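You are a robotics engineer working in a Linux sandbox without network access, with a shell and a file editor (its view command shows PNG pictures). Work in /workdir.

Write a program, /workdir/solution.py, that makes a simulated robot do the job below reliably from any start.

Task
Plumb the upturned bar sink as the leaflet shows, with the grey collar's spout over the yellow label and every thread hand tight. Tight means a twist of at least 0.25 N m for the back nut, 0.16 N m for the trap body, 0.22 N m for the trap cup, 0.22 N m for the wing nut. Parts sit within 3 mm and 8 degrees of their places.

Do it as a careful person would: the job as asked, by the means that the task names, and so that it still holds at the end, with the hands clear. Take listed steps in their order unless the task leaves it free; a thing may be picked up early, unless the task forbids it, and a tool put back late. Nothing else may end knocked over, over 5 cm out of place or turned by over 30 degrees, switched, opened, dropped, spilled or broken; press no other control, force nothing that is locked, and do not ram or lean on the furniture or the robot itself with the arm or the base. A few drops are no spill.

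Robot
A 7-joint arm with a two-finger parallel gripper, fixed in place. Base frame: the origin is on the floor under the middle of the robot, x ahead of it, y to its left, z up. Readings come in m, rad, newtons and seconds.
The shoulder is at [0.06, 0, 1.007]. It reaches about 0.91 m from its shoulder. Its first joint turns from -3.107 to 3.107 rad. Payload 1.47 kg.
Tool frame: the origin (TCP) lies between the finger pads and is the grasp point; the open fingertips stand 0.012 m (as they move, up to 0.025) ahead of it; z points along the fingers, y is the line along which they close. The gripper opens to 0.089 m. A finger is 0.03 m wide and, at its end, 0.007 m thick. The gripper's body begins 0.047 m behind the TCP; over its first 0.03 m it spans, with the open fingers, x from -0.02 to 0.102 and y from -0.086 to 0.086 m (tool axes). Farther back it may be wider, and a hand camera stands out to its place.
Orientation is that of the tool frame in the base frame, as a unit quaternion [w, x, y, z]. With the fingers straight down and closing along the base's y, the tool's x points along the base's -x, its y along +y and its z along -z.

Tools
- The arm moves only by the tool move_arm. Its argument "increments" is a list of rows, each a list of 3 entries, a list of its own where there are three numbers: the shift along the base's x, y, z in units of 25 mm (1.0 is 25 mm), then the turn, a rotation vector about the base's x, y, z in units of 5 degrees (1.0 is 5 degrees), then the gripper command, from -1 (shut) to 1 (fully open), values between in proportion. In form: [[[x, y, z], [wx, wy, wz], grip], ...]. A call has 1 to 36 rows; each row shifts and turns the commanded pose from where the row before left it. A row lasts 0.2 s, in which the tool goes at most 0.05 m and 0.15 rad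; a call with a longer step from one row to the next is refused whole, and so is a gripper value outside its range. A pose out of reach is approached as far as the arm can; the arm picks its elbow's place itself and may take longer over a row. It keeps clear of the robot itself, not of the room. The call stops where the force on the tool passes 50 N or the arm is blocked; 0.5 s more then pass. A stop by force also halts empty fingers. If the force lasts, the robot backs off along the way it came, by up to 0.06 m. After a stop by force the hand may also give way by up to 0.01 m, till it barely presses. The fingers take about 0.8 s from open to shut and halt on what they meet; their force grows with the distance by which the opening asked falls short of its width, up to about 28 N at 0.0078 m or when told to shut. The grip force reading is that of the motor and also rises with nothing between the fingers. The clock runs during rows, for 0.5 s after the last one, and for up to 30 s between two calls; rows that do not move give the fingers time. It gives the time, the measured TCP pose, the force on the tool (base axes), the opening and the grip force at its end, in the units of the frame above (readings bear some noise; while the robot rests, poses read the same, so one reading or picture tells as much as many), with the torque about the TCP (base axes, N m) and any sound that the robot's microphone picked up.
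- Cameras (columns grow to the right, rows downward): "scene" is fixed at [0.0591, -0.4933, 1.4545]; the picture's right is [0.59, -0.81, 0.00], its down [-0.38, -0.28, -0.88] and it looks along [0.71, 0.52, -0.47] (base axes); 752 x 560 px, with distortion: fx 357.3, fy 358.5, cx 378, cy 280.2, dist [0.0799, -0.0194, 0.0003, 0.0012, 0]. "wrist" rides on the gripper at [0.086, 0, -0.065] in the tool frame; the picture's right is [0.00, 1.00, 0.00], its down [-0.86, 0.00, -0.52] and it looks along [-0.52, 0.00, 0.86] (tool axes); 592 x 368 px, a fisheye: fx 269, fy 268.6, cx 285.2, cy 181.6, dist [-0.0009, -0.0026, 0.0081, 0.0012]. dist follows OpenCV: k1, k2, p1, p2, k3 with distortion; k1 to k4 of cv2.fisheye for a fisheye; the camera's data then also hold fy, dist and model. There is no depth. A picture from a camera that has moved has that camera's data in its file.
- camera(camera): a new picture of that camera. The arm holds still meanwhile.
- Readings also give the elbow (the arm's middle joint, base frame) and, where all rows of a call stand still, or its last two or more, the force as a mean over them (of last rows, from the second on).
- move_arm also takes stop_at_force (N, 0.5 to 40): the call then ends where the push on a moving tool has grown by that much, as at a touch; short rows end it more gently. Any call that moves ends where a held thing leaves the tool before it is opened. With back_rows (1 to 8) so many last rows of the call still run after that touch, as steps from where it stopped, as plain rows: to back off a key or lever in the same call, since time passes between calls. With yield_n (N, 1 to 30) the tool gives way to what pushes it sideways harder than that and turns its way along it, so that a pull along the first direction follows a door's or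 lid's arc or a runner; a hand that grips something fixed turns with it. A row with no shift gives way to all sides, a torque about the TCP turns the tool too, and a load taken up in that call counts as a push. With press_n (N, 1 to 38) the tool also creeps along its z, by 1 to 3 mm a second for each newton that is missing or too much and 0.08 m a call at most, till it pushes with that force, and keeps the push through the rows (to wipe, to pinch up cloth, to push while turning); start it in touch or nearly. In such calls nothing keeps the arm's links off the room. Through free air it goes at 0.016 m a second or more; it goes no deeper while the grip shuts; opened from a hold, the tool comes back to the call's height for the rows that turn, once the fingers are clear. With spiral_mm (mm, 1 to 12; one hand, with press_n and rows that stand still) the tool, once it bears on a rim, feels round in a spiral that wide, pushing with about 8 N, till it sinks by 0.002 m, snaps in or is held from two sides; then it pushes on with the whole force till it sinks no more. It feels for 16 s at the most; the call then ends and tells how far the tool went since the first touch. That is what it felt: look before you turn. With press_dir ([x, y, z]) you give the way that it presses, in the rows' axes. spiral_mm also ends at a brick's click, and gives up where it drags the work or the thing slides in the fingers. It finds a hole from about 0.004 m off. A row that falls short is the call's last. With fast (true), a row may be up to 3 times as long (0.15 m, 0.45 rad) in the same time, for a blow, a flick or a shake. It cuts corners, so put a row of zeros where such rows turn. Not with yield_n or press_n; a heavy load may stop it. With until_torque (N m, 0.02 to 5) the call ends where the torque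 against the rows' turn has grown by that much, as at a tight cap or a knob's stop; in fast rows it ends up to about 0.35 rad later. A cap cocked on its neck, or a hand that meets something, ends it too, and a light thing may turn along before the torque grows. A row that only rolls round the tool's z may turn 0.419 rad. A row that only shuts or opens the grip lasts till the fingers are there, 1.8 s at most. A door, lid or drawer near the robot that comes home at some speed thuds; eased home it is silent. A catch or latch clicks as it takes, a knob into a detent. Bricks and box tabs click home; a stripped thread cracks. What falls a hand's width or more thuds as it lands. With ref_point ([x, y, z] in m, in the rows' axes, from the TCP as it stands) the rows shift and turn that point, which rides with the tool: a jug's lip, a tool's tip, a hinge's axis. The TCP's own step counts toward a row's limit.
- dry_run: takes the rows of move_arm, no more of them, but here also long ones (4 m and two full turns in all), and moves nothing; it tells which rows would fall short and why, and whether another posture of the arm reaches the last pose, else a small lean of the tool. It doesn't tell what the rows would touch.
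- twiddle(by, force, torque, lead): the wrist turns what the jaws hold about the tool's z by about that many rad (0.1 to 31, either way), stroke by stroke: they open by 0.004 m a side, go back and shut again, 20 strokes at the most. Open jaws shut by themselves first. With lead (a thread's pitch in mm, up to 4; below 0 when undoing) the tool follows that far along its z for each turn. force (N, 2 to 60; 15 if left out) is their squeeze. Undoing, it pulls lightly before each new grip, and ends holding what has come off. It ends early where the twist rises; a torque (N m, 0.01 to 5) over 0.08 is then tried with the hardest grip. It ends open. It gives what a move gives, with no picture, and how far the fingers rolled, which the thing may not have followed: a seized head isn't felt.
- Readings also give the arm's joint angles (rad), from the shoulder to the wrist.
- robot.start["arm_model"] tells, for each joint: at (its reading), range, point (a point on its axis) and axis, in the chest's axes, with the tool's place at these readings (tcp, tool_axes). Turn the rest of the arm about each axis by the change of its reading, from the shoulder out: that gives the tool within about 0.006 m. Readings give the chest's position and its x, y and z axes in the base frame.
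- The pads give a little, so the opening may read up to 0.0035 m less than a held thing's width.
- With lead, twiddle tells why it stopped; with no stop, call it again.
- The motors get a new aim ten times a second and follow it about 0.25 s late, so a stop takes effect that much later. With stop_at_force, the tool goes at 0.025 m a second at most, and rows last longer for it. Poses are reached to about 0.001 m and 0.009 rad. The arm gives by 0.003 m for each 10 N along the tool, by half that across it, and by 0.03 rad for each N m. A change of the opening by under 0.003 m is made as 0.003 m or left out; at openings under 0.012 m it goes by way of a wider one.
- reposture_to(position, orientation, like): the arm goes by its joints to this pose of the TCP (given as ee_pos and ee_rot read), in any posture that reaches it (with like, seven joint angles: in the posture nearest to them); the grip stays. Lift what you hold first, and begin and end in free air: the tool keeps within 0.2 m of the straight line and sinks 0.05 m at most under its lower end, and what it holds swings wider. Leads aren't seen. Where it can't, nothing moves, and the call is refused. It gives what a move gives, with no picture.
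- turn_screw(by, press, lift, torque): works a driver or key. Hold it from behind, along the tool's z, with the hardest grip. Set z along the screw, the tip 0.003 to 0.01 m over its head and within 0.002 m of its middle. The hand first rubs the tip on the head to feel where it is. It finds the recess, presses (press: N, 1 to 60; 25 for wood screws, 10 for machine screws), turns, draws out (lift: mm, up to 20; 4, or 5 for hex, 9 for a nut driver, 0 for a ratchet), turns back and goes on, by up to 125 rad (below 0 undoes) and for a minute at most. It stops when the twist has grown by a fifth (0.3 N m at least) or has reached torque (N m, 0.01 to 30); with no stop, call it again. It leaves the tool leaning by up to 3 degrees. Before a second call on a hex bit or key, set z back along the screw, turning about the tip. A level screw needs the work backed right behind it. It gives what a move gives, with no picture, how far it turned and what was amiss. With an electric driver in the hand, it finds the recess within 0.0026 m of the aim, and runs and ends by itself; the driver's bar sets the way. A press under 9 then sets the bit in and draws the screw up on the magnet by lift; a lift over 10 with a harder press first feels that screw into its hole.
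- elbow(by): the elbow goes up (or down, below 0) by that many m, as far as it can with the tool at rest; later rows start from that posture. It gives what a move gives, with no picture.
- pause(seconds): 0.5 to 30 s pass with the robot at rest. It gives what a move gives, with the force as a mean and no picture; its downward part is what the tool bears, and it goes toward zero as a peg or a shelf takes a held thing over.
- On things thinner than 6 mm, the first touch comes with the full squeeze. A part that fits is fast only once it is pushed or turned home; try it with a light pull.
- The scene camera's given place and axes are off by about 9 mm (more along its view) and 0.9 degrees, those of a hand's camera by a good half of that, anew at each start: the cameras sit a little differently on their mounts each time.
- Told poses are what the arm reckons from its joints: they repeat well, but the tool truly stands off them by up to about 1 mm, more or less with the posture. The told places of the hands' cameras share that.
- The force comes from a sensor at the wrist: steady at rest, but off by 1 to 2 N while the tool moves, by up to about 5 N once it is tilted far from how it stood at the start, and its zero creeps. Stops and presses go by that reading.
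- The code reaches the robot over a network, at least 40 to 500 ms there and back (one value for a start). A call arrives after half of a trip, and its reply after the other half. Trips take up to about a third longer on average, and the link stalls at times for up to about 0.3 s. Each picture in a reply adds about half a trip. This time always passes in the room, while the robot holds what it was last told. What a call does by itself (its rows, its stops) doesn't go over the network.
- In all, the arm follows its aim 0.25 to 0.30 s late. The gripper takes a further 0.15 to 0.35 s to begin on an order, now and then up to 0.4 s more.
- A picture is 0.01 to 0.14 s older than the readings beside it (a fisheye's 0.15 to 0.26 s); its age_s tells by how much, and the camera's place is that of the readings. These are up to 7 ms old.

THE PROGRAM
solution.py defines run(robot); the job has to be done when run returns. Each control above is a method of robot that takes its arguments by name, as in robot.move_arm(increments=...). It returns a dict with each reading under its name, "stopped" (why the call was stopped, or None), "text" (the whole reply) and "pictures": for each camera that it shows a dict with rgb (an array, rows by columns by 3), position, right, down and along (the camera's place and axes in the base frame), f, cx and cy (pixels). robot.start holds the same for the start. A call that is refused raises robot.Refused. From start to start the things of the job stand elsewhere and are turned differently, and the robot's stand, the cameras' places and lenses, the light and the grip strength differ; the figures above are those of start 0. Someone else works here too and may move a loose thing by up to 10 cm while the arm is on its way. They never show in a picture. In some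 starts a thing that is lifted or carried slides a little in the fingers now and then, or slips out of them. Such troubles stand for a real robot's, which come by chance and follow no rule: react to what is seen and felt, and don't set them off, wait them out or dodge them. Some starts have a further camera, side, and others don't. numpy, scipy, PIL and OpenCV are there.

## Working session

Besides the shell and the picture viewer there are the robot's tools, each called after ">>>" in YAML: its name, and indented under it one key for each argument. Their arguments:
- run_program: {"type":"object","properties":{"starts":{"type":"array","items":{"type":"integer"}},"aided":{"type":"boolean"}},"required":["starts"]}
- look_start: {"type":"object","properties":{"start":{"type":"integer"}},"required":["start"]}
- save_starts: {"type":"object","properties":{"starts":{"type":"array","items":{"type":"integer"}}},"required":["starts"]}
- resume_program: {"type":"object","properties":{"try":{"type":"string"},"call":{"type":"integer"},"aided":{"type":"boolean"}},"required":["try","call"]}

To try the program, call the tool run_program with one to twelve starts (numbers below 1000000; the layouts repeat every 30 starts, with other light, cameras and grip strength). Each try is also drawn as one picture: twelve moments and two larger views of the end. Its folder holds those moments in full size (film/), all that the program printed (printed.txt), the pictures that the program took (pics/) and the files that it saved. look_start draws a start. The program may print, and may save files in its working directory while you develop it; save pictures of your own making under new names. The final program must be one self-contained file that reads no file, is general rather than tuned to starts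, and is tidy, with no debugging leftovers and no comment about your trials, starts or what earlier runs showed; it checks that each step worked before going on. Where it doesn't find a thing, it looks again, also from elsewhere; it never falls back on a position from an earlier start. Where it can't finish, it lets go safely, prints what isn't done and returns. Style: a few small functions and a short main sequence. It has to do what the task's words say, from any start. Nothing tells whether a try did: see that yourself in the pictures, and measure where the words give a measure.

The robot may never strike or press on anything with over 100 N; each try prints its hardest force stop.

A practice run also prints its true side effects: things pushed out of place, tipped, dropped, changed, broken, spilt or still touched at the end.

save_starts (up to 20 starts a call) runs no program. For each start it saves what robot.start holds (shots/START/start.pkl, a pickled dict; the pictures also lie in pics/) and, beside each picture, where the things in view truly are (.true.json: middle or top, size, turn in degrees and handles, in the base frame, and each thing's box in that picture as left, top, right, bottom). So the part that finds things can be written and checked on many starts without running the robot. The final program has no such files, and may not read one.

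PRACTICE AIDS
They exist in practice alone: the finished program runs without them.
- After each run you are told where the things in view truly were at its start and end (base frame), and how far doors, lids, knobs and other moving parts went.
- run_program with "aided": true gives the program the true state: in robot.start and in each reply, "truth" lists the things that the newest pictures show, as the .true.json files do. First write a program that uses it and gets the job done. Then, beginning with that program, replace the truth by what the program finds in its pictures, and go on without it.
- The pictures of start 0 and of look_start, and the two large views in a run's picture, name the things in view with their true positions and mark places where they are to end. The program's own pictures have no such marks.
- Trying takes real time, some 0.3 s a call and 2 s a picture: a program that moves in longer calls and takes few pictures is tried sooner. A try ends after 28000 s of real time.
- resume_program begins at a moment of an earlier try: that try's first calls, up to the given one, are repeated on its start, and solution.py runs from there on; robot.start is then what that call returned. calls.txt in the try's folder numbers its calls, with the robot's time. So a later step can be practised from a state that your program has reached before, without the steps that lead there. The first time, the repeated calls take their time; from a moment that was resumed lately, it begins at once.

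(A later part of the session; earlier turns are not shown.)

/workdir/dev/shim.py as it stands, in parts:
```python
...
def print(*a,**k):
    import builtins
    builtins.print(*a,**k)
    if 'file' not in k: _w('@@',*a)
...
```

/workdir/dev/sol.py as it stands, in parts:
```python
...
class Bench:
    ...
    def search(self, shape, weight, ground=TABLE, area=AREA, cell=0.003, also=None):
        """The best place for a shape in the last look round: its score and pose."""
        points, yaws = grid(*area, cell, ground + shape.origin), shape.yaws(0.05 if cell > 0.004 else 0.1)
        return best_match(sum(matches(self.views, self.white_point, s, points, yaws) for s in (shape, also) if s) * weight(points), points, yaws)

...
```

```bash
cd /workdir; n=$(grep -n "@@" runs/042_start237/log.txt | head -1 | cut -d: -f1); sed -n "$((n-22)),$((n+40))p" runs/042_start237/log.txt | cut -c1-250
```

```text
266 510.7 pick_up>pick_up>hover>travel mov [0.7852, 0.4161, 0.9763] y0.70 t39 j-0.33 F[0.0, -0.1, 0.0] T0.0 o0.0224 g0.1 
267 511.8 pick_up>pick_up>hover>travel mov [0.7845, 0.4162, 0.969] y0.70 t39 j-0.33 F[-0.1, 0.0, 0.0] T-0.01 o0.0224 g0.1 
268 515.5 pick_up>pick_up>hover>travel mov [0.7936, 0.4211, 0.8998] y0.70 t39 j-0.35 F[-0.1, 0.1, 0.0] T-0.01 o0.0224 g0.1 
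269 519.1 pick_up>pick_up>hover>travel mov [0.7935, 0.4208, 0.8298] y0.70 t39 j-0.38 F[0.0, 0.1, 0.2] T0.0 o0.0224 g0.0 
270 pick_up>pick_up>hover camera
## locate overflow collar score=0.56 share=0.65 slant=0.0 form=0 all=[[0.56, 0.65]] at [0.8126 0.4073 0.74  ] yaw -167.9 ERR [-0.1  0.4  0. ] 0.1 tilt 0
271 521.5 pick_up>pick_up mov [0.7943, 0.4193, 0.7982] y0.65 t39 j-0.32 F[-0.2, 0.0, 0.1] T-0.02 o0.0224 g0.0 
272 522.8 pick_up>pick_up mov [0.7934, 0.4215, 0.7968] y0.66 t39 j-0.33 F[-0.1, 0.0, 0.0] T-0.01 o0.0224 g0.1 
273 524.9 pick_up>pick_up>settle mov [0.7926, 0.4207, 0.7943] y0.66 t39 j-0.34 F[0.0, 0.0, 0.3] T0.0 o0.0224 g0.1 
274 526.1 pick_up>pick_up>settle mov [0.7929, 0.4206, 0.7962] y0.66 t39 j-0.34 F[0.0, 0.0, 0.2] T0.0 o0.0224 g0.1 
275 527.4 pick_up>pick_up>settle mov [0.7935, 0.4199, 0.7958] y0.66 t39 j-0.34 F[-0.2, 0.1, 0.2] T-0.01 o0.0224 g0.1 
276 530.0 pick_up>pick_up>feel mov [0.7937, 0.4203, 0.7694] y0.66 t39 j-0.34 F[-0.2, 0.0, 0.1] T-0.02 o0.0224 g0.1 
277 531.8 pick_up>pick_up>grip mov [0.7939, 0.4202, 0.7698] y0.66 t39 j-0.34 F[-0.2, 0.0, 0.0] T-0.01 o0.012 g28.6 
278 pick_up camera
## took overflow collar  at [0.8129 0.407  0.74  ] yaw -167.9 ERR [ 0.2  0.1 -1. ] 0.1 tilt 2
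## way sink low=[] j=[0.52, 1.35, -0.01, 0.74, 0.25, 0.38, -0.34] at [ 0.7102 -0.1988  0.8148] yaw -78.6 ERR [ 173.2 -435.8   74.8] 11.4 tilt 0
279 533.6 set_aside>bring>travel mov [0.7928, 0.4197, 0.8383] y0.66 t39 j-0.32 F[-0.3, 0.0, -0.1] T-0.02 o0.012 g27.3 
280 534.6 set_aside>bring>travel mov [0.7939, 0.4211, 0.8416] y0.65 t39 j-0.30 F[-0.2, -0.2, -0.3] T0.0 o0.012 g28.5 
281 535.9 set_aside>bring>travel mov [0.7942, 0.4211, 0.9118] y0.65 t39 j-0.27 F[-0.2, 0.1, -0.5] T-0.02 o0.012 g27.5 
282 537.3 set_aside>bring>travel mov [0.7854, 0.4159, 0.9821] y0.65 t39 j-0.25 F[-0.3, 0.0, -0.1] T-0.02 o0.012 g28.4 
283 538.3 set_aside>bring>travel mov [0.7849, 0.4152, 0.9798] y0.65 t39 j-0.25 F[0.0, -0.3, -0.5] T0.03 o0.012 g27.7 
284 539.5 set_aside>bring>travel mov [0.7851, 0.4154, 0.9886] y0.65 t39 j-0.24 F[0.1, 0.1, 0.2] T-0.01 o0.0 g20.2 STOP stopped in row 1: the held thing left the tool; the commanded pose is now the measured one heard: thud
@@ overflow collar: the hand did not get through (stopped in row 1: the held thing left the tool; the commanded pose is now the measured one)
285 540.8 survey>travel mov [0.7768, 0.4101, 1.0401] y0.65 t39 j-0.23 F[0.0, -0.1, -0.1] T0.0 o0.0 g20.7 
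286 542.6 survey>travel mov [0.654, 0.3407, 1.041] y0.65 t39 j-0.31 F[-0.1, 0.0, 0.4] T-0.02 o0.0 g19.9 
287 545.4 survey>travel rep [0.4861, -0.1447, 1.0402] y-0.33 t0 j-0.00 F[-0.1, -0.1, 0.0] T-0.01 o0.0 g20.7 
288 547.2 survey>travel mov [0.4854, -0.1457, 1.04] y-0.33 t0 j-0.00 F[-0.3, -0.1, 0.1] T-0.01 o0.0 g20.4 
289 survey camera
290 550.3 survey>travel rep [0.4802, 0.1614, 1.0399] y0.37 t0 j-0.01 F[-0.1, -0.2, -0.1] T-0.01 o0.0 g20.1 
291 552.1 survey>travel mov [0.4799, 0.1631, 1.04] y0.37 t0 j0.00 F[-0.1, -0.1, 0.1] T-0.01 o0.0 g20.7 
292 survey camera
293 555.1 survey>travel rep [0.2963, 0.3829, 1.0398] y1.02 t0 j-0.01 F[-0.2, 0.0, 0.0] T-0.01 o0.0 g20.2 
294 557.0 survey>travel mov [0.2952, 0.3835, 1.0402] y1.02 t0 j-0.00 F[-0.1, 0.1, 0.0] T-0.01 o0.0 g20.7 
295 survey camera
296 559.3 survey>travel rep [0.3579, 0.5442, 1.0399] y1.08 t31 j0.02 F[0.1, 0.1, -0.1] T0.0 o0.0 g20.1 
297 560.3 survey>travel mov [0.3579, 0.5439, 1.0401] y1.08 t31 j0.02 F[0.0, 0.0, 0.0] T0.0 o0.0 g20.3 
298 survey camera
299 562.3 survey>travel rep [0.5723, 0.3486, 1.0398] y0.60 t31 j-0.02 F[0.0, -0.1, 0.2] T-0.02 o0.0 g20.4 
300 563.3 survey>travel mov [0.5717, 0.3501, 1.0397] y0.60 t31 j-0.02 F[0.0, 0.0, 0.2] T0.0 o0.0 g20.8 
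301 survey camera
302 565.5 survey>travel rep [0.6756, 0.0735, 1.04] y0.12 t31 j-0.00 F[0.0, 0.1, 0.2] T-0.03 o0.0 g20.0 
303 566.6 survey>travel mov [0.6756, 0.0746, 1.0398] y0.12 t31 j-0.00 F[0.0, 0.0, 0.0] T-0.02 o0.0 g20.3 
304 survey camera
305 569.5 survey>travel rep [0.6362, -0.2284, 1.04] y-0.38 t31 j0.00 F[0.0, 0.2, -0.1] T-0.05 o0.0 g21.1 
306 571.4 survey>travel mov [0.6358, -0.2298, 1.0401] y-0.38 t31 j-0.00 F[0.2, 0.0, 0.0] T-0.02 o0.0 g20.9 
307 survey camera
## survey red seal score=1.1 form=0 at [0.564 0.481 0.756] yaw 0.0 ERR [0. 1. 0.] 90.0 tilt 0
## survey upper black gasket score=0.84 form=0 at [0.489 0.481 0.756] yaw 0.0 ERR [1.  1.  0.5] 90.0 tilt 0
## survey back nut score=0.96 form=0 at [0.684 0.538 0.74 ] yaw 0.0 ERR [-0.  1.  0.] -180.0 tilt 0
## survey trap cup score=0.85 form=0 at [ 0.435 -0.086  0.74 ] yaw 0.0 ERR [1.  1.  0.5] 31.0 tilt 0
## survey trap body score=1.14 form=0 at [ 0.657 -0.089  0.768] yaw -165.2 ERR [-1.8 -1.5  3. ] -4.2 tilt 90
## survey dip tube score=0.52 form=0 at [0.387 0.01  0.74 ] yaw 0.0 ERR [ 0.  -1.   0.5] 35.0 tilt 0
## survey overflow collar score=0.32 form=0 at [0.828 0.385 0.74 ] yaw -148.0 ERR [ 3.4 -0.8  0. ] -2.0 tilt 0
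## survey overflow collar score=0.25 form=0 at [ 0.471 -0.056  0.74 ] yaw -113.6 ERR [-353.6 -441.8    0. ] 32.4 tilt 0
308 587.2 seek>hover>travel rep [0.4707, -0.0552, 0.9755] y0.86 t0 j-1.00 F[-0.3, 0.3, -0.3] T-0.01 o0.0 g20.5 
309 594.1 seek>hover>travel mov [0.471, -0.0559, 0.8243] y0.86 t0 j-1.00 F[-0.1, 0.0, 0.2] T-0.02 o0.0716 g0.0 
310 seek>hover camera
## locate overflow collar score=0.19 share=0.14 slant=0.0 form=0 all=[[0.19, 0.14]] at [ 0.4671 -0.0668  0.74  ] yaw -118.8 ERR [-357.5 -452.6    0. ] 27.2 tilt 0
## survey overflow collar score=0.24 form=0 at [ 0.456 -0.128  0.74 ] yaw 91.7 ERR [-368.6 -513.8    0. ] -122.3 tilt 0
311 599.5 seek>hover>travel mov [0.4704, -0.0562, 0.9758] y0.86 t0 j-1.00 F[0.1, 0.2, -0.4] T-0.01 o0.0716 g0.0 
312 602.5 seek>hover>travel rep [0.456, -0.1281, 0.9765] y-1.11 t0 j0.80 F[-0.1, -0.2, -0.1] T-0.02 o0.0716 g0.1 
313 609.4 seek>hover>travel mov [0.4561, -0.1278, 0.8249] y-1.11 t0 j0.81 F[-0.1, -0.1, 0.1] T-0.02 o0.0716 g0.1 
314 seek>hover camera
```

```bash
cd /workdir; sed -n "945,1050p" runs/042_start228/log.txt | grep -v "survey>" | cut -c1-260
```

```text
762 pick_up>pick_up>hover camera
## locate red seal score=0.43 share=0.7 slant=0.0 form=0 all=[[0.43, 0.7]] at [0.5748 0.4393 0.756 ] yaw 0.0 ERR [-1.2  1.3  0. ] 90.0 tilt 0
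763 1576.2 pick_up>pick_up mov [0.5584, 0.4564, 0.7951] y0.70 t0 j0.06 F[-0.2, -0.9, -1.0] T0.03 o0.0209 g0.0 
764 1577.3 pick_up>pick_up mov [0.5601, 0.4577, 0.7995] y0.70 t0 j0.06 F[-0.1, -0.9, -0.4] T0.03 o0.0209 g0.0 
765 1578.6 pick_up>pick_up>settle mov [0.56, 0.4575, 0.7981] y0.70 t0 j0.06 F[0.1, -0.9, -0.3] T0.03 o0.0209 g0.1 
766 1579.9 pick_up>pick_up>settle mov [0.56, 0.4577, 0.7972] y0.70 t0 j0.06 F[-0.1, -0.8, -0.2] T0.03 o0.0209 g0.0 
767 1581.2 pick_up>pick_up>settle mov [0.5594, 0.4567, 0.7974] y0.70 t0 j0.06 F[0.0, -0.6, -0.2] T0.03 o0.0209 g0.1 
768 1583.9 pick_up>pick_up>feel mov [0.5599, 0.4568, 0.7813] y0.70 t0 j0.06 F[-0.1, -0.6, 0.5] T0.03 o0.0209 g0.0 STOP stopped in row 7: the force on the tool changed by as much as was asked; the commanded pose now lies on the ro
769 1585.0 pick_up>pick_up mov [0.5595, 0.4569, 0.7825] y0.70 t0 j0.06 F[-0.1, -0.6, -0.2] T0.03 o0.0209 g0.0 
770 1587.1 pick_up>pick_up>grip mov [0.5594, 0.4568, 0.7823] y0.70 t0 j0.06 F[-0.1, -0.8, -0.3] T0.03 o0.0099 g28.0 
771 pick_up camera
## took red seal  at [0.5749 0.4392 0.756 ] yaw 40.4 ERR [-0.1  2.2 -0. ] 133.4 tilt 0
## way sink low=[0.84, 0.95, 1.0, 1.0] j=[0.71, 0.93, 0.05, 1.18, -0.04, 1.02, 0.06] at [0.5045 0.1989 1.0269] yaw 21.1 ERR [-55.5   4.9 286.9] 111.1 tilt 0
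772 1589.3 line_up>sight_post>bring mov [0.5594, 0.4568, 0.8452] y0.70 t0 j0.06 F[-0.3, -0.7, 0.0] T0.02 o0.0099 g28.4 
773 1591.6 line_up>sight_post>bring mov [0.5365, 0.3509, 0.9997] y0.58 t1 j0.07 F[0.1, -0.7, -0.1] T0.04 o0.0 g22.7 STOP stopped in row 7: the held thing left the tool; the commanded pose is now the measured one heard: thud
@@ red seal: a move was stopped (stopped in row 7: the held thing left the tool; the commanded pose is now the measured one)
778 survey camera
781 survey camera
784 survey camera
787 survey camera
790 survey camera
793 survey camera
796 survey camera
## survey trap cup score=1.11 form=0 at [ 0.681 -0.275  0.74 ] yaw 0.0 ERR [3.  1.  0.5] -18.0 tilt 0
## survey dip tube score=0.65 form=0 at [ 0.813 -0.215  0.74 ] yaw 0.0 ERR [0.  0.  0.5] -74.0 tilt 0
## survey red seal score=0.45 form=0 at [0.552 0.367 0.756] yaw 0.0 ERR [-2.  2.  2.] 104.0 tilt 17
797 1628.5 seek>hover>travel rep [0.4945, 0.3535, 1.0386] y0.64 t0 j0.04 F[-0.2, -0.6, -0.3] T0.03 o0.0 g22.8 
798 1631.5 seek>hover>travel mov [0.5377, 0.3859, 1.0381] y0.64 t0 j0.04 F[-0.2, -0.6, -0.2] T0.03 o0.0209 g0.1 
799 1640.7 seek>hover>travel mov [0.5377, 0.3851, 0.8305] y0.64 t0 j0.05 F[-0.1, -0.7, -0.2] T0.04 o0.0209 g0.1 
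800 seek>hover camera
## locate red seal score=0.21 share=0.77 slant=17.8 form=0 all=[[0.21, 0.77]] at [0.5541 0.3663 0.7545] yaw -2.1 ERR [0.1 1.3 0.5] 101.9 tilt 17
801 1644.4 seek>hover>travel mov [0.5373, 0.3856, 1.0369] y0.64 t0 j0.05 F[-0.1, -0.9, -1.1] T0.02 o0.0209 g0.0 
802 1645.7 seek>hover>travel mov [0.4957, 0.3512, 1.0372] y0.64 t0 j0.05 F[0.1, -0.7, -0.3] T0.04 o0.0209 g0.0 
803 1647.8 seek>hover>travel rep [0.5534, 0.3568, 1.0381] y1.61 t18 j-0.83 F[-0.3, -0.9, -0.2] T0.08 o0.0209 g0.0 
804 1649.4 seek>hover>travel mov [0.5683, 0.3668, 1.0375] y1.61 t18 j-0.83 F[-0.1, -0.8, -0.1] T0.07 o0.0209 g0.1 
805 1658.4 seek>hover>travel mov [0.568, 0.3674, 0.8345] y1.61 t18 j-0.70 F[-0.2, -0.9, 0.0] T0.08 o0.0209 g0.1 
806 seek>hover camera
## locate red seal score=0.37 share=0.7 slant=17.18 form=0 all=[[0.37, 0.7]] at [0.554  0.3669 0.7558] yaw 0.0 ERR [-0.   1.9  1.8] 104.0 tilt 17
807 1662.1 pick_up>pick_up>hover>travel mov [0.5681, 0.3666, 1.0378] y1.61 t18 j-0.84 F[0.0, -0.9, -0.6] T0.08 o0.0209 g0.0 
808 1663.4 pick_up>pick_up>hover>travel mov [0.5535, 0.3564, 1.0377] y1.61 t18 j-0.83 F[-0.1, -0.8, 0.0] T0.07 o0.0209 g0.0 
809 1664.5 pick_up>pick_up>hover>travel rep [0.5558, 0.3581, 1.0376] y1.64 t17 j-0.87 F[0.6, -0.1, 0.2] T0.06 o0.0209 g0.1 
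810 1666.0 pick_up>pick_up>hover>travel mov [0.5687, 0.3678, 1.0378] y1.64 t17 j-0.87 F[-0.2, -1.0, 0.0] T0.08 o0.0209 g0.0 
811 1675.0 pick_up>pick_up>hover>travel mov [0.5685, 0.3671, 0.8362] y1.64 t17 j-0.76 F[0.1, -1.0, 0.0] T0.09 o0.0209 g0.0 
812 pick_up>pick_up>hover camera
## locate red seal score=0.37 share=0.73 slant=17.27 form=0 all=[[0.37, 0.73]] at [0.5542 0.3668 0.7555] yaw -2.4 ERR [0.2 1.8 1.5] 101.6 tilt 17
813 1677.4 pick_up>pick_up mov [0.569, 0.3676, 0.8023] y1.64 t17 j-0.74 F[0.1, -1.0, 0.4] T0.09 o0.0209 g0.0 
814 1679.7 pick_up>pick_up>feel mov [0.569, 0.3677, 0.7848] y1.64 t17 j-0.72 F[-0.6, -1.2, 2.1] T0.08 o0.0209 g0.1 
815 1680.8 pick_up>pick_up mov [0.5686, 0.3677, 0.7853] y1.64 t17 j-0.72 F[-0.1, -0.9, 0.0] T0.08 o0.0209 g0.0 
816 1682.9 pick_up>pick_up>grip mov [0.569, 0.3678, 0.7861] y1.64 t17 j-0.72 F[0.6, -1.2, 1.0] T0.07 o0.0099 g27.7 
817 pick_up camera
## took red seal  at [0.5539 0.3668 0.7554] yaw 94.2 ERR [-1.1  1.8  1.4] -161.8 tilt 16
## way sink low=[0.95, 1.0, 1.01, 1.01] j=[0.69, 0.62, -0.04, 1.82, -0.31, 0.47, -0.72] at [0.5223 0.155  1.026 ] yaw 21.3 ERR [-37.7 -39.  286. ] 111.3 tilt 0
818 1685.7 line_up>sight_post>bring mov [0.5688, 0.3672, 0.9478] y1.64 t17 j-0.83 F[-0.2, -0.9, -0.2] T0.07 o0.0099 g27.7 
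819 1688.1 line_up>sight_post>bring mov [0.5463, 0.264, 1.0084] y0.99 t10 j-0.39 F[0.0, -0.9, 0.0] T0.06 o0.0 g22.6 STOP stopped in row 8: the held thing left the tool; the commanded pose is now the measured one heard: thud
@@ red seal: a move was stopped (stopped in row 8: the held thing left the tool; the commanded pose is now the measured one)
823 survey camera
826 survey camera
829 survey camera
832 survey camera
835 survey camera
838 survey camera
841 survey camera
## survey trap cup score=0.97 form=0 at [ 0.678 -0.275  0.74 ] yaw 0.0 ERR [-0.   1.   0.5] -18.0 tilt 0
## survey dip tube score=0.71 form=0 at [ 0.813 -0.212  0.74 ] yaw 0.0 ERR [0.  3.  0.5] -74.0 tilt 0
## survey red seal score=0.0 form=0 at [ 0.819 -0.467  0.74 ] yaw 0.0 ERR [ 3499. -1199.   713.] -170.0 tilt 90
## way sink low=[] j=[-0.61, 0.11, -0.01, 1.91, 0.0, 0.57, -0.0] at [0.5137 0.1769 1.026 ] yaw 21.3 ERR [-46.3 -17.1 286. ] 111.3 tilt 0
842 1721.7 look_again>sight_post>bring>travel rep [0.5126, 0.1785, 1.0386] y0.37 t0 j0.01 F[0.1, -0.8, -0.4] T0.04 o0.0 g23.0 
843 1723.1 look_again>sight_post>bring>travel mov [0.514, 0.1769, 1.0261] y0.37 t0 j0.00 F[0.1, -0.9, -0.2] T0.04 o0.0 g22.4 
844 look_again>sight_post camera
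## track sink share=0.65 at [0.5597 0.1953 0.74  ] yaw -90.1 ERR [-0.3  1.3  0. ] -0.1 tilt 0
845 1724.7 push_home>roll mov [0.5141, 0.1769, 1.0263] y0.37 t0 j0.00 F[0.0, -0.9, -0.1] T0.03 o0.0 g22.9 
846 1726.4 push_home mov [0.5597, 0.1954, 0.9941] y0.37 t0 j-0.00 F[-0.1, -1.0, -0.4] T0.03 o0.0508 g0.0 
847 1729.9 push_home>feel mov [0.5602, 0.1952, 0.9628] y0.37 t0 j-0.00 F[-4.3, -2.5, 10.2] T0.01 o0.0516 g2.0 
## push red seal over=-3.87
848 1731.4 push_home mov [0.5594, 0.1951, 0.9939] y0.37 t0 j0.00 F[0.0, -0.7, -0.6] T0.03 o0.0623 g0.0 
```

View /workdir/runs/042_start228/film.png

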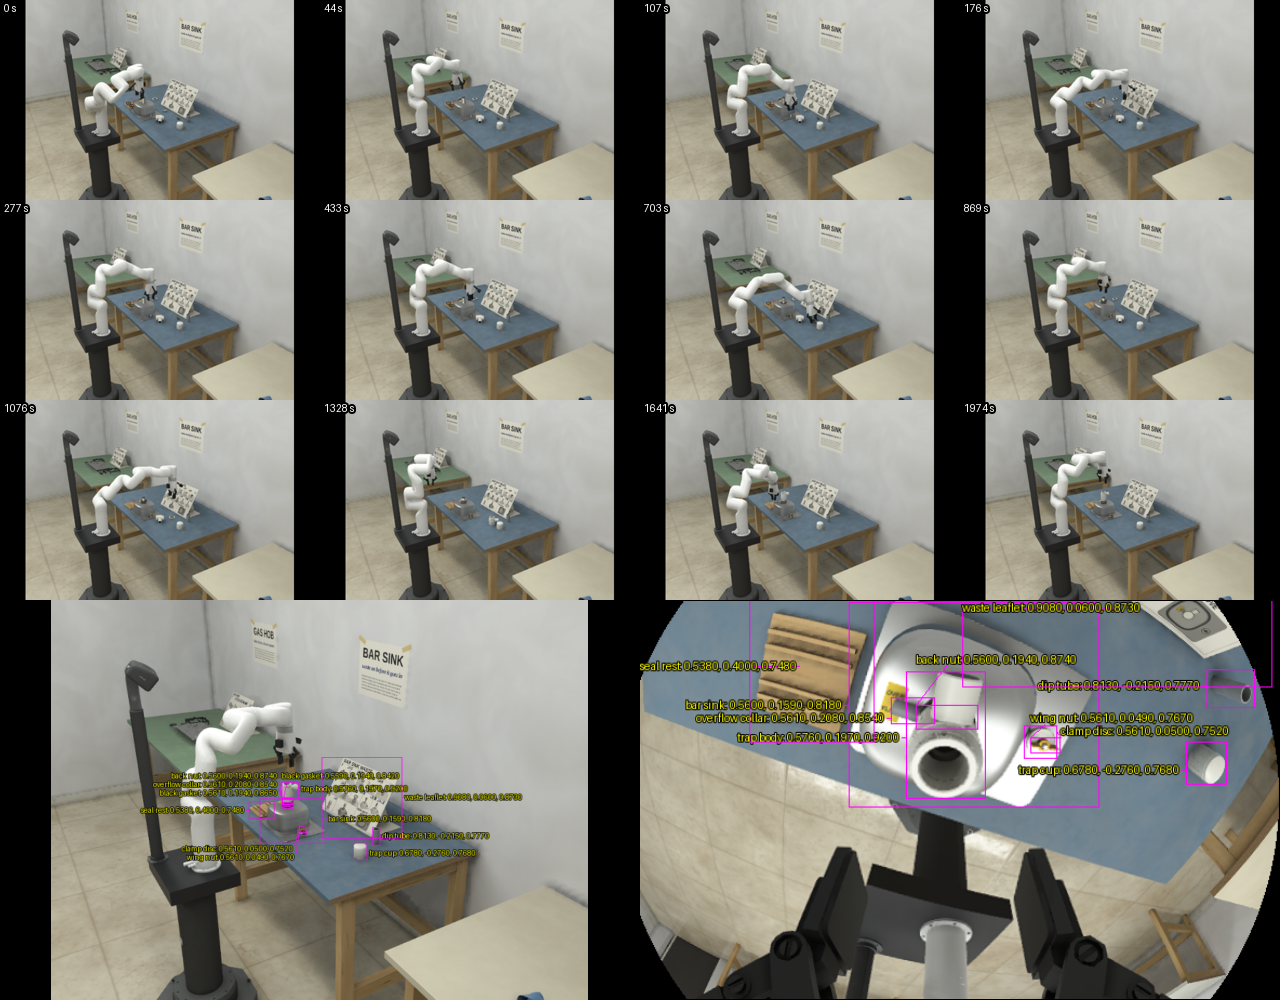

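```bash
cd /workdir; sed -n "800,833p" runs/042_start232/log.txt | cut -c1-250; grep -E "^## (hold|plan|track|locate|took)" runs/042_start232/log.txt | tail -42 | cut -c1-200
```

```text
## push red seal over=-0.01
648 1156.9 push_home mov [0.6486, 0.1408, 0.9943] y0.24 t0 j-0.00 F[-0.1, 0.9, -0.6] T0.0 o0.0627 g0.0 
649 note camera
## fitted red seal  bar sink [0.614, 0.149, 0.818] 166.0 0 | red seal [0.648, 0.14, 0.943] -84.0 0 t=1156.9 n=649
650 1158.6 pick_up>pick_up>hover>travel mov [0.6484, 0.1408, 1.0375] y0.24 t0 j-0.00 F[-0.3, 0.8, -0.4] T0.0 o0.0627 g0.0 
651 1159.7 pick_up>pick_up>hover>travel mov [0.6044, 0.1301, 1.0371] y0.24 t0 j-0.00 F[-0.3, 0.6, -1.0] T0.01 o0.0627 g0.2 
652 1161.4 pick_up>pick_up>hover>travel rep [0.5067, -0.2274, 1.0374] y-0.47 t0 j-0.01 F[-0.2, 0.5, -0.6] T0.01 o0.0627 g0.0 
653 1168.2 pick_up>pick_up>hover>travel mov [0.5069, -0.2271, 0.8848] y-0.47 t0 j-0.02 F[-0.2, 0.8, -0.4] T0.0 o0.0467 g0.1 
654 pick_up>pick_up>hover camera
## locate dip tube score=0.29 share=0.75 slant=0.0 form=0 all=[[0.29, 0.75], [0.33, 0.24]] at [ 0.5061 -0.2247  0.74  ] yaw 0.0 ERR [1.1 0.3 0.5] 34.0 tilt 0
655 1170.3 pick_up>pick_up mov [0.5064, -0.2251, 0.8518] y-0.47 t0 j-0.02 F[-0.4, 0.4, -0.4] T0.02 o0.0467 g0.1 
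656 1171.4 pick_up>pick_up>settle mov [0.5061, -0.225, 0.8518] y-0.47 t0 j-0.02 F[-0.4, 0.7, -0.5] T0.02 o0.0467 g0.0 
657 1174.3 pick_up>pick_up>feel mov [0.5059, -0.2248, 0.8198] y-0.47 t0 j-0.01 F[-0.2, 0.5, -0.4] T0.01 o0.0467 g0.2 
658 1176.1 pick_up>pick_up>grip mov [0.5058, -0.2248, 0.8198] y-0.47 t0 j-0.01 F[-0.4, 0.6, -0.3] T0.01 o0.0316 g27.1 
659 pick_up camera
## took dip tube  at [ 0.506  -0.2249  0.74  ] yaw -26.9 ERR [ 1.  -0.9 -0.5] 7.1 tilt 0
## way sink low=[0.84, 0.9, 0.9, 0.96, 1.06, 1.06] j=[-0.45, 0.3, -0.02, 2.11, 0.01, 0.73, -0.0] at [0.5998 0.1291 1.0808] yaw 13.4 ERR [-48.2 -11.5 340.8] -152.6 tilt 0
660 1177.3 line_up>sight_post>bring mov [0.5055, -0.2247, 0.8418] y-0.47 t0 j-0.01 F[-0.1, 0.6, -0.4] T0.01 o0.0316 g26.7 
661 1182.1 line_up>sight_post>bring mov [0.6, 0.128, 1.0807] y0.23 t0 j0.06 F[-0.4, 0.6, -0.7] T0.0 o0.0316 g27.0 
## way sink j=[-0.24, 0.01, 0.3, -0.0, -0.09, 0.01, 0.06] at [0.5998 0.1291 1.0808] yaw 13.4 ERR [-48.2 -11.5 340.8] -152.6 tilt 0
662 1183.0 line_up>sight_post>bring mov [0.6, 0.1281, 1.0807] y0.23 t0 j0.06 F[-0.4, 0.5, -0.8] T0.01 o0.0316 g27.0 
663 line_up>sight_post camera
## track sink share=0.99 at [0.6488 0.1408 0.74  ] yaw 166.6 ERR [0.8 0.3 0. ] 0.6 tilt 0
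## hold dip tube  at [0.6001 0.128  1.0009] yaw 13.3 ERR [ 1.1 -0.   0.4] 7.3 tilt 0
## plan dip tube share=0.76 shift=[-2.73, 0.29, 2.29] at [0.5975 0.1271 0.9986] yaw 13.3 ERR [-1.5 -0.9 -1.9] 7.3 tilt 0
664 1184.7 line_up mov [0.6513, 0.1406, 1.0632] y0.23 t0 j0.07 F[-0.2, 0.6, -0.6] T0.01 o0.0316 g26.8 
665 1186.1 line_up mov [0.6511, 0.1407, 1.0449] y0.23 t0 j0.07 F[-0.4, 0.6, -0.5] T0.0 o0.0316 g27.3 
666 1187.1 line_up>settle mov [0.6511, 0.1416, 1.0452] y0.23 t0 j0.08 F[-0.4, 0.6, -0.4] T0.01 o0.0316 g27.2 
667 1189.3 lower>feel mov [0.6518, 0.1417, 1.0364] y0.23 t0 j0.08 F[-0.4, 0.7, 0.1] T0.01 o0.0316 g27.4 STOP stopped in row 8: the force on the tool changed by as much as was asked; the commanded pose now lies on the ro
668 1191.5 lower mov press_n [0.6518, 0.1417, 1.0363] y0.23 t0 j0.08 F[-1.2, 0.3, 3.9] T0.01 o0.0316 g27.1 
669 1208.4 lower mov press_n spiral_mm [0.6526, 0.1419, 1.0346] y0.20 t0 j0.10 F[-1.8, -0.2, 7.3] T0.02 o0.0313 g25.9  the tool went since the first touch: [0.0008, 0.0004, -0.0014]
670 1210.3 lower>feel mov [0.6529, 0.1415, 1.0344] y0.21 t0 j0.09 F[-0.4, 0.6, 0.0] T0.0 o0.0313 g26.0 STOP stopped in row 6: the force on the tool changed by as much as was asked; the commanded pose now lies on the ro
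@@ dip tube: it does not go down over its place
## way sink low=[1.06, 1.06, 1.03, 0.93, 0.86, 0.84] j=[0.04, 0.5, 0.28, 1.2, -0.13, 1.46, 0.09] at [ 0.6005 -0.2424  0.8671] yaw -84.1 ERR [ -47.4 -383.   127.1] 109.9 tilt 0
## locate dip tube score=0.26 share=0.77 slant=0.0 form=0 all=[[0.26, 0.77], [0.31, 0.21]] at [ 0.6012 -0.2434  0.74  ] yaw 0.0 ERR [ 0.2 -0.4  0.5] 97.0 tilt 0
## locate dip tube score=0.29 share=0.72 slant=0.0 form=0 all=[[0.29, 0.72], [0.33, 0.26]] at [ 0.6012 -0.2429  0.74  ] yaw 0.0 ERR [0.2 0.1 0.5] 97.0 tilt 0
## took dip tube  at [ 0.6012 -0.2429  0.74  ] yaw -24.2 ERR [ 0.2  0.1 -0.5] 72.8 tilt 0
## track sink share=0.96 at [0.6488 0.141  0.74  ] yaw 166.7 ERR [0.8 0.5 0. ] 0.7 tilt 0
## hold dip tube  at [0.6009 0.1288 1.0013] yaw 12.8 ERR [-0.1 -0.2 -0.2] 72.8 tilt 0
## plan dip tube share=0.85 shift=[-1.83, 0.11, 2.14] at [0.5992 0.1283 0.9992] yaw 12.8 ERR [-1.8 -0.7 -2.3] 72.8 tilt 0
## locate dip tube score=0.25 share=0.82 slant=0.0 form=0 all=[[0.25, 0.82], [0.29, 0.21]] at [ 0.6634 -0.0962  0.74  ] yaw 0.0 ERR [ 0.4 -0.2  0.5] 143.0 tilt 0
## locate dip tube score=0.26 share=0.85 slant=0.0 form=0 all=[[0.26, 0.85], [0.3, 0.27]] at [ 0.6636 -0.0964  0.74  ] yaw 0.0 ERR [ 0.6 -0.4  0.5] 143.0 tilt 0
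## took dip tube  at [ 0.6635 -0.0968  0.74  ] yaw -9.1 ERR [ 0.5 -0.8 -0.5] 133.9 tilt 0
## track sink share=0.97 at [0.6488 0.1407 0.74  ] yaw 166.6 ERR [0.8 0.2 0. ] 0.6 tilt 0
## hold dip tube  at [0.6003 0.1289 1.0014] yaw 13.7 ERR [ 0.3 -0.1 -0.1] 134.7 tilt 0
## plan dip tube share=0.77 shift=[-2.31, 0.37, 2.24] at [0.5981 0.128  0.9992] yaw 13.7 ERR [-1.9 -1.  -2.3] 134.7 tilt 0
## locate dip tube score=0.31 share=0.72 slant=0.0 form=0 all=[[0.31, 0.72], [0.55, 0.23]] at [ 0.6608 -0.1809  0.74  ] yaw 0.0 ERR [-0.2  0.1  0.5] -149.0 tilt 0
## locate dip tube score=0.31 share=0.8 slant=0.0 form=0 all=[[0.31, 0.8], [0.35, 0.22]] at [ 0.6614 -0.1809  0.74  ] yaw 0.0 ERR [0.4 0.1 0.5] -149.0 tilt 0
## locate dip tube score=0.29 share=0.65 slant=0.0 form=0 all=[[0.29, 0.65], [0.34, 0.25]] at [ 0.6613 -0.181   0.74  ] yaw 0.0 ERR [0.3 0.  0.5] -149.0 tilt 0
## took dip tube  at [ 0.6612 -0.1812  0.74  ] yaw -16.7 ERR [ 0.2 -0.2 -0.5] -165.7 tilt 0
## track sink share=0.96 at [0.6489 0.1412 0.74  ] yaw 166.6 ERR [0.9 0.6 0. ] 0.6 tilt 0
## hold dip tube  at [0.6005 0.1284 1.0014] yaw 13.6 ERR [ 0.5 -0.6 -0.1] -165.4 tilt 0
## plan dip tube share=0.77 shift=[-2.32, -0.02, 2.73] at [0.5983 0.1279 0.9987] yaw 13.6 ERR [-1.7 -1.1 -2.8] -165.4 tilt 0
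## locate dip tube score=0.48 share=0.4 slant=0.0 form=1 all=[[0.26, 0.78], [0.48, 0.4]] at [ 0.6852 -0.0655  0.756 ] yaw 153.8 ERR [24.2 26.5 16.5] 56.8 tilt 0
## locate dip tube score=0.07 share=0.51 slant=0.0 form=0 all=[[0.07, 0.51], [0.09, 0.26]] at [ 0.6616 -0.0934  0.74  ] yaw 0.0 ERR [ 0.6 -1.4  0.5] -97.0 tilt 0
## locate dip tube score=0.57 share=0.49 slant=23.17 form=1 all=[[0.31, 0.62], [0.57, 0.49]] at [ 0.6812 -0.0447  0.7659] yaw 156.1 ERR [20.2 47.3 26.4] 59.1 tilt 0
## locate dip tube score=0.08 share=0.31 slant=0.0 form=1 all=[[0.05, 0.2], [0.08, 0.31]] at [ 0.6394 -0.0428  0.7659] yaw -81.5 ERR [-21.6  49.2  26.4] -178.5 tilt 0
## locate dip tube score=0.13 share=0.47 slant=0.0 form=1 all=[[0.04, 0.21], [0.13, 0.47]] at [ 0.3729 -0.0734  0.756 ] yaw 89.8 ERR [-288.1   18.6   16.5] -7.2 tilt 0
## locate dip tube score=0.03 share=0.39 slant=0.0 form=1 all=[[0.02, 0.08], [0.03, 0.39]] at [ 0.3971 -0.0319  0.756 ] yaw 158.4 ERR [-263.9   60.1   16.5] 61.4 tilt 0
## locate dip tube score=0.05 share=0.4 slant=0.0 form=1 all=[[0.1, 0.18], [0.05, 0.4]] at [0.3419 0.0712 0.756 ] yaw 90.4 ERR [-319.1  163.2   16.5] -6.6 tilt 0
## track sink share=0.21 at [0.6529 0.1416 0.74  ] yaw 165.1 ERR [4.9 1.1 0. ] -0.9 tilt 0
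## locate dip tube score=0.06 share=0.5 slant=0.0 form=1 all=[[0.06, 0.15], [0.06, 0.5]] at [0.3724 0.0191 0.756 ] yaw -90.8 ERR [-288.6  111.1   16.5] 172.2 tilt 0
## locate dip tube score=0.24 share=0.81 slant=0.0 form=0 all=[[0.24, 0.81], [0.39, 0.32]] at [ 0.6613 -0.0926  0.74  ] yaw 0.0 ERR [ 0.3 -0.6  0.5] -97.0 tilt 0
## locate dip tube score=0.25 share=0.67 slant=0.0 form=0 all=[[0.25, 0.67], [0.29, 0.27]] at [ 0.6615 -0.0925  0.74  ] yaw 0.0 ERR [ 0.5 -0.5  0.5] -97.0 tilt 0
## locate dip tube score=0.27 share=0.52 slant=0.0 form=0 all=[[0.27, 0.52], [0.3, 0.25]] at [ 0.6621 -0.0925  0.74  ] yaw 0.0 ERR [ 1.1 -0.5  0.5] -97.0 tilt 0
## took dip tube  at [ 0.6621 -0.0924  0.74  ] yaw -8.7 ERR [ 1.1 -0.4 -0.5] -105.7 tilt 0
## track sink share=0.9 at [0.6487 0.1411 0.74  ] yaw 166.6 ERR [0.8 0.6 0. ] 0.6 tilt 0
## hold dip tube  at [0.5985 0.1291 1.0008] yaw 13.5 ERR [0.5 0.1 0.3] -105.5 tilt 0
## plan dip tube share=0.49 shift=[-0.53, 0.08, 0.0] at [0.598  0.1289 1.0008] yaw 13.5 ERR [-0.  -0.1  0.3] -105.5 tilt 0
## track sink share=0.56 at [0.6484 0.1411 0.74  ] yaw 166.4 ERR [0.5 0.6 0. ] 0.4 tilt 0
## locate trap cup score=0.54 share=0.76 slant=0.0 form=0 all=[[0.54, 0.76], [0.59, 0.3], [0.42, 0.23]] at [ 0.514  -0.0802  0.74  ] yaw 0.0 ERR [ 1.  -1.2  0.5] -55.0 tilt 0
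## took trap cup  at [ 0.514  -0.0803  0.74  ] yaw -10.0 ERR [ 1.  -0.3 -0.5] -65.0 tilt 0
## track sink share=0.72 at [0.6484 0.1413 0.74  ] yaw 166.5 ERR [0.4 0.8 0. ] 0.5 tilt 0
## hold trap cup  at [0.5992 0.1287 1.0262] yaw 13.5 ERR [ 0.2 -0.3 -0.3] -64.5 tilt 0
## plan trap cup share=0.51 shift=[0.45, -0.55, -0.0] at [0.5995 0.1293 1.0262] yaw 13.5 ERR [ 0.5  0.3 -0.3] -64.5 tilt 0
## track sink share=0.57 at [0.6492 0.1411 0.74  ] yaw 166.4 ERR [1.2 0.6 0. ] 0.4 tilt 0
```

```bash
cd /workdir; sed -n "150,163p" runs/042_start230/log.txt | cut -c1-220; grep "survey wing" runs/042_start230/log.txt; echo; sed -n "798,810p" runs/042_start228/log.txt | cut -c1-220;  grep "survey trap body" runs/042_start228/log.txt
```

```text
113 note camera
## fitted clamp disc  bar sink [0.511, 0.205, 0.818] -97.0 0 | clamp disc [0.498, 0.096, 0.752] 43.0 0 t=193.3 n=113
114 195.3 pick_up>pick_up>hover>travel mov [0.4969, 0.0957, 0.9703] y-1.69 t0 j1.91 F[-1.1, 0.0, -0.4] T0.0 o0.034 g0.0 
115 198.3 pick_up>pick_up>hover>travel rep [0.6154, -0.0774, 0.9703] y-0.20 t0 j0.06 F[-0.6, 0.2, -0.3] T0.01 o0.034 g0.1 
116 202.4 pick_up>pick_up>hover>travel mov [0.6994, -0.089, 0.97] y-0.20 t0 j0.06 F[-0.6, 0.1, -0.4] T0.01 o0.0499 g0.1 
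117 205.9 pick_up>pick_up>hover>travel mov [0.6995, -0.0888, 0.9005] y-0.20 t0 j0.06 F[-0.6, 0.3, -0.3] T0.01 o0.0499 g0.0 
118 209.5 pick_up>pick_up>hover>travel mov [0.6994, -0.0886, 0.8305] y-0.20 t0 j0.06 F[-0.7, 0.2, -0.1] T0.01 o0.0499 g0.1 
119 pick_up>pick_up>hover camera
## locate wing nut score=0.56 share=0.73 slant=0.0 form=0 all=[[0.56, 0.73], [0.45, 0.34]] at [ 0.7    -0.0875  0.74  ] yaw 4.7 ERR [0.  0.5 0. ] -3.3 tilt 0
120 212.2 pick_up>pick_up mov [0.6998, -0.087, 0.7968] y-0.32 t0 j0.17 F[-0.6, 0.1, -0.2] T0.02 o0.0497 g0.1 
121 213.3 pick_up>pick_up>settle mov [0.7002, -0.0873, 0.7976] y-0.32 t0 j0.17 F[-0.7, 0.2, -0.2] T0.01 o0.0499 g0.0 
122 216.1 pick_up>pick_up>feel mov [0.7005, -0.0878, 0.7701] y-0.32 t0 j0.16 F[-0.8, 0.2, -0.3] T0.01 o0.0499 g0.0 
123 218.0 pick_up>pick_up>grip mov [0.7005, -0.0879, 0.7702] y-0.32 t0 j0.16 F[-0.7, 0.2, -0.2] T0.02 o0.0071 g0.1 
@@ wing nut: the fingers did not close on it
## survey wing nut score=0.48 form=0 at [ 0.699 -0.089  0.74 ] yaw 11.5 ERR [-1. -1.  0.] 3.5 tilt 0
## survey wing nut score=0.48 form=0 at [ 0.63  -0.068  0.74 ] yaw 5.7 ERR [-1.  0.  0.] 0.7 tilt 0

637 1288.8 set_aside>let_go>grip mov [0.5596, -0.2176, 0.817] y-1.71 t90 j-2.71 F[-0.1, -0.8, -0.2] T0.13 o0.06 g0.1 
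638 1290.5 set_aside mov [0.5598, -0.2175, 0.8469] y-1.56 t90 j-2.67 F[0.0, -1.2, -0.1] T0.17 o0.06 g0.0 
639 1292.4 set_aside>travel mov [0.559, -0.2169, 1.0285] y3.14 t90 j-2.37 F[-0.1, -1.1, -0.2] T0.16 o0.06 g0.1 
640 1295.0 set_aside>travel rep [0.57, -0.2104, 1.0282] y0.66 t0 j-1.05 F[-0.3, -0.4, -1.0] T0.02 o0.06 g0.1 
641 1296.1 set_aside>travel mov [0.5699, -0.21, 1.0277] y0.66 t0 j-1.05 F[-0.2, -0.4, -0.8] T0.02 o0.06 g0.1 
642 1298.7 pick_up>pick_up>hover>travel rep [0.5703, -0.2091, 0.9764] y-0.59 t0 j0.19 F[-0.3, -0.6, -0.5] T0.02 o0.06 g0.0 
643 1303.3 pick_up>pick_up>hover>travel mov [0.5699, -0.2087, 0.8822] y-0.59 t0 j0.19 F[-0.2, -0.3, -0.7] T0.02 o0.06 g0.0 
644 pick_up>pick_up>hover camera
## locate trap body score=0.47 share=0.65 slant=0.0 form=1 all=[[0.45, 0.3], [0.47, 0.65], [0.45, 0.3], [0.43, 0.24], [0.33, 0.33], [0.33, 0.31]] at [ 0.57   -0.2107  0.74  ] yaw 49.8 ERR [1.3 0.  0. ] -0.2 tilt 0
645 1311.8 pick_up>pick_up mov [0.57, -0.2112, 0.8494] y-0.59 t0 j0.18 F[0.0, -0.3, -0.6] T0.01 o0.06 g0.1 
646 1314.5 pick_up>pick_up>feel mov [0.5697, -0.2106, 0.8242] y-0.59 t0 j0.18 F[-0.2, -0.6, -0.6] T0.03 o0.06 g0.0 
647 1316.6 pick_up>pick_up>grip mov [0.5697, -0.2106, 0.8244] y-0.59 t0 j0.18 F[-0.2, -0.4, -0.6] T0.02 o0.0339 g0.0 
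@@ trap body: the fingers did not close on it
## survey trap body score=0.67 form=0 at [ 0.591 -0.053  0.768] yaw -33.4 ERR [-0.6  1.3  3. ] 1.6 tilt 90
## survey trap body score=1.1 form=0 at [ 0.591 -0.053  0.768] yaw -33.4 ERR [-0.6  1.3  3. ] 1.6 tilt 90
## survey trap body score=1.1 form=0 at [ 0.591 -0.053  0.768] yaw -33.4 ERR [-0.6  1.3  3. ] 1.6 tilt 90
## survey trap body score=1.09 form=0 at [ 0.591 -0.053  0.768] yaw -33.4 ERR [-0.6  1.3  3. ] 1.6 tilt 90
## survey trap body score=0.47 form=2 at [ 0.663 -0.167  0.768] yaw -113.6 ERR [ 5.6  7.5 28. ] -171.6 tilt 0
```

```bash
cd /workdir; python3 - <<'E'
import glob,re,numpy as np
rows=[]
for d in sorted(glob.glob('runs/0[34]*/log.txt')):
    L=[l for l in open(d) if l.startswith(('## hold','## plan'))]
    for a,b in zip(L,L[1:]):
        if a.startswith('## hold') and b.startswith('## plan') and 'ERR' in a and 'shift' in b:
            f=lambda l:np.array(re.search(r'ERR \[(.*?)\]',l).group(1).split(),float)
            sh=np.array(eval(re.search(r'shift=(\[.*?\])',b).group(1)))
            rows.append((d[5:-8],a[8:a.index(' at')].strip(),f(a),f(b),sh,re.search(r'share=([\d.]+)',b).group(1),a.split('tilt')[1].strip()))
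print(len(rows))
for r in rows:
    if np.linalg.norm(r[2])>2.2 or np.linalg.norm(r[3][:2])>1.6 or abs(r[4][2])>0.5: print(*r)
E
```

```text
Traceback (most recent call last):
  File "<stdin>", line 8, in <module>
  File "<string>", line 1
    [ 0.34  0.3  -0.  ]
      ^^^^^^^^^^^^^^
SyntaxError: invalid syntax. Perhaps you forgot a comma?
```

```bash
cd /workdir; cat > dev/t21.py <<'E'
import glob,re,numpy as np
rows=[]
for d in sorted(glob.glob('/workdir/runs/0[3-9]*/log.txt')):
    L=[l for l in open(d) if l.startswith(('## hold','## plan'))]
    for a,b in zip(L,L[1:]):
        if a.startswith('## hold') and b.startswith('## plan') and 'ERR' in a and 'shift' in b:
            f=lambda l:np.array(re.search(r'ERR \[(.*?)\]',l).group(1).split(),float)
            sh=np.array(re.search(r'shift=\[(.*?)\]',b).group(1).replace(',',' ').split(),float)
            rows.append((d[14:-8],a[8:a.index(' at')].strip(),f(a),f(b),sh,re.search(r'share=([\d.]+)',b).group(1),a.split('tilt')[1].strip()))
print(len(rows))
for r in rows:
    if np.linalg.norm(r[2])>2.2 or np.linalg.norm(r[3][:2])>1.6 or abs(r[4][2])>0.5: print(*r)
E
python3 dev/t21.py
```

```text
246
032_start102 back nut [ 0.9  0.5 -0.6] [ 1.4  0.8 -0.6] [ 0.62 -0.03 -0.  ] 0.4 0
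032_start102 trap body [-27.7  17.5  -0. ] [-27.8  17.6  -0.4] [-0.35 -0.18  0.  ] 0.48 0
032_start102 trap body [31.9 -3.  -0.3] [31.6 -3.2 -0.3] [ 0.32 -0.12 -0.  ] 0.48 0
032_start108 blue washer [ -0.1  -0.6 -12. ] [  0.9   0.2 -12. ] [-0.69 -1.06  0.  ] 0.15 38
032_start108 wing nut [-1.  -0.2  0.2] [-1.8 -0.   0.2] [-0.57  0.58  0.  ] 0.36 0
032_start108 overflow collar [-1.5 -0.1 -0.3] [-2.5 -1.2  0. ] [1.19 0.95 0.  ] 0.51 0
032_start108 back nut [-1.3 -0.7  0.3] [-1.6 -2.1  1.5] [ 1.86  0.18 -0.  ] 0.32 2
032_start110 blue washer [-1.9 -9.  -0.6] [-1.9 -8.9 -0.6] [-0.1   0.01  0.  ] 0.41 1
032_start110 clamp disc [-1.4 -8.4 -0.2] [-1.8 -8.5 -0.2] [ 0.18  0.38 -0.  ] 0.49 0
032_start110 clamp disc [ 0.8 -7.8 -2.4] [ 0.  -6.5 -2.4] [-1.33  0.56  0.  ] 0.14 45
032_start110 clamp disc [-1.6 -8.8 -0.5] [-2.5 -8.8 -0.5] [0.1  0.92 0.  ] 0.48 0
032_start110 wing nut [ 0.9 -7.5  0.2] [-0.4 -6.9  0.2] [-0.83  1.13  0.  ] 0.43 0
032_start110 wing nut [-3.7  6.1  0.4] [-4.6  6.1  0.4] [ 0.39 -0.76  0.  ] 0.38 0
032_start115 wing nut [-0.8  1.4 -0.2] [-1.4  1.1 -0.2] [-0.08  0.62  0.  ] 0.29 0
032_start90 blue washer [0.6 1.4 0.2] [0.8 1.5 0.2] [ 0.12  0.26 -0.  ] 0.4 0
032_start91 trap body [29.1 12.5  0.6] [28.7 12.5  0.4] [-0.21  0.41  0.  ] 0.54 0
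032_start94 trap body [32.  15.2  1.2] [32.3 15.3 -0.7] [-1.89 -0.28  0.  ] 0.34 5
034_start124 wing nut [ 0.4  0.2 -0.1] [ 1.4 -1.5 -2.3] [-1.95 -0.14  2.22] 0.51 0
034_start138 back nut [-1.3 -0.2 -0. ] [-1.6 -0.5 -0. ] [-0.33  0.12 -0.  ] 0.63 0
037_start151 upper black gasket [-1.1 -0.7 -0.8] [-1.2 -1.2 -0.8] [-0.36  0.44  0.  ] 0.53 0
037_start151 trap body [ 1.4 -0.6 -0.2] [-0.6 -1.  -2.3] [-2.08 -0.06  2.1 ] 0.42 0
039_start188 blue washer [-0.  -0.6 -1.7] [ 2.1  0.7 -1.7] [-2.44  0.34  0.  ] 0.37 0
039_start189 trap body [0.1 0.3 0.2] [ 0.6 -0.9 -1.9] [-1.28 -0.07  2.13] 0.64 0
039_start191 upper black gasket [ 0.  -1.1 -0.8] [-1.3 -1.3 -0.8] [-1.29 -0.3   0.  ] 0.55 0
040_start192 blue washer [ 1.6 -1.9  0.2] [ 0.9 -1.7  0.2] [-0.21  0.67  0.  ] 0.67 0
040_start192 wing nut [ 0.5 -1.7 -0.5] [ 0.6 -1.7 -0.5] [ 0.04 -0.09 -0.  ] 0.69 0
040_start192 back nut [ 0.8 -1.2 -0.3] [ 0.6 -1.5 -0.3] [-0.31  0.13  0.  ] 0.68 0
040_start194 clamp disc [ 0.4 -0.6  3.2] [ 0.1  0.5 -1.2] [-1.09  0.25  4.39] 0.44 0
040_start196 wing nut [-0.6  0.9  1. ] [ 0.8 -0.7 -1.3] [-2.1  -0.17  2.35] 0.44 0
040_start218 blue washer [ 0.2 -0.4 -2.1] [ 1.7  0.4 -2.1] [-1.71  0.07  0.01] 0.47 1
042_start228 wing nut [ 0.4  1.2 -0.2] [ 0.2  1.9 -0.2] [-0.65 -0.16  0.  ] 0.65 0
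042_start230 trap body [ 1.  -0.2  0.4] [-0.4 -0.7 -1.9] [-1.51  0.16  2.27] 0.5 0
042_start232 wing nut [ 0.5 -0.2  0.1] [-1.7 -1.3 -2.1] [-2.5   0.17  2.23] 0.62 0
042_start232 trap body [0.1 0.6 0.4] [-0.7 -1.8 -2.6] [-2.55  0.1   2.99] 0.5 0
042_start232 dip tube [ 1.1 -0.   0.4] [-1.5 -0.9 -1.9] [-2.73  0.29  2.29] 0.76 0
042_start232 dip tube [-0.1 -0.2 -0.2] [-1.8 -0.7 -2.3] [-1.83  0.11  2.14] 0.85 0
042_start232 dip tube [ 0.3 -0.1 -0.1] [-1.9 -1.  -2.3] [-2.31  0.37  2.24] 0.77 0
042_start232 dip tube [ 0.5 -0.6 -0.1] [-1.7 -1.1 -2.8] [-2.32 -0.02  2.73] 0.77 0
042_start233 overflow collar [-0.4  0.7 -0.4] [-0.7  1.6 -0.4] [-0.9   0.28 -0.  ] 0.64 0
042_start233 trap body [1.5 1.2 1.2] [-0.9  0.4 -1.9] [-2.51 -0.06  3.08] 0.45 3
042_start237 wing nut [-0.2  0.4 -0.4] [ 1.3 -2.  -2.8] [-2.78 -0.14  2.38] 0.52 0
```

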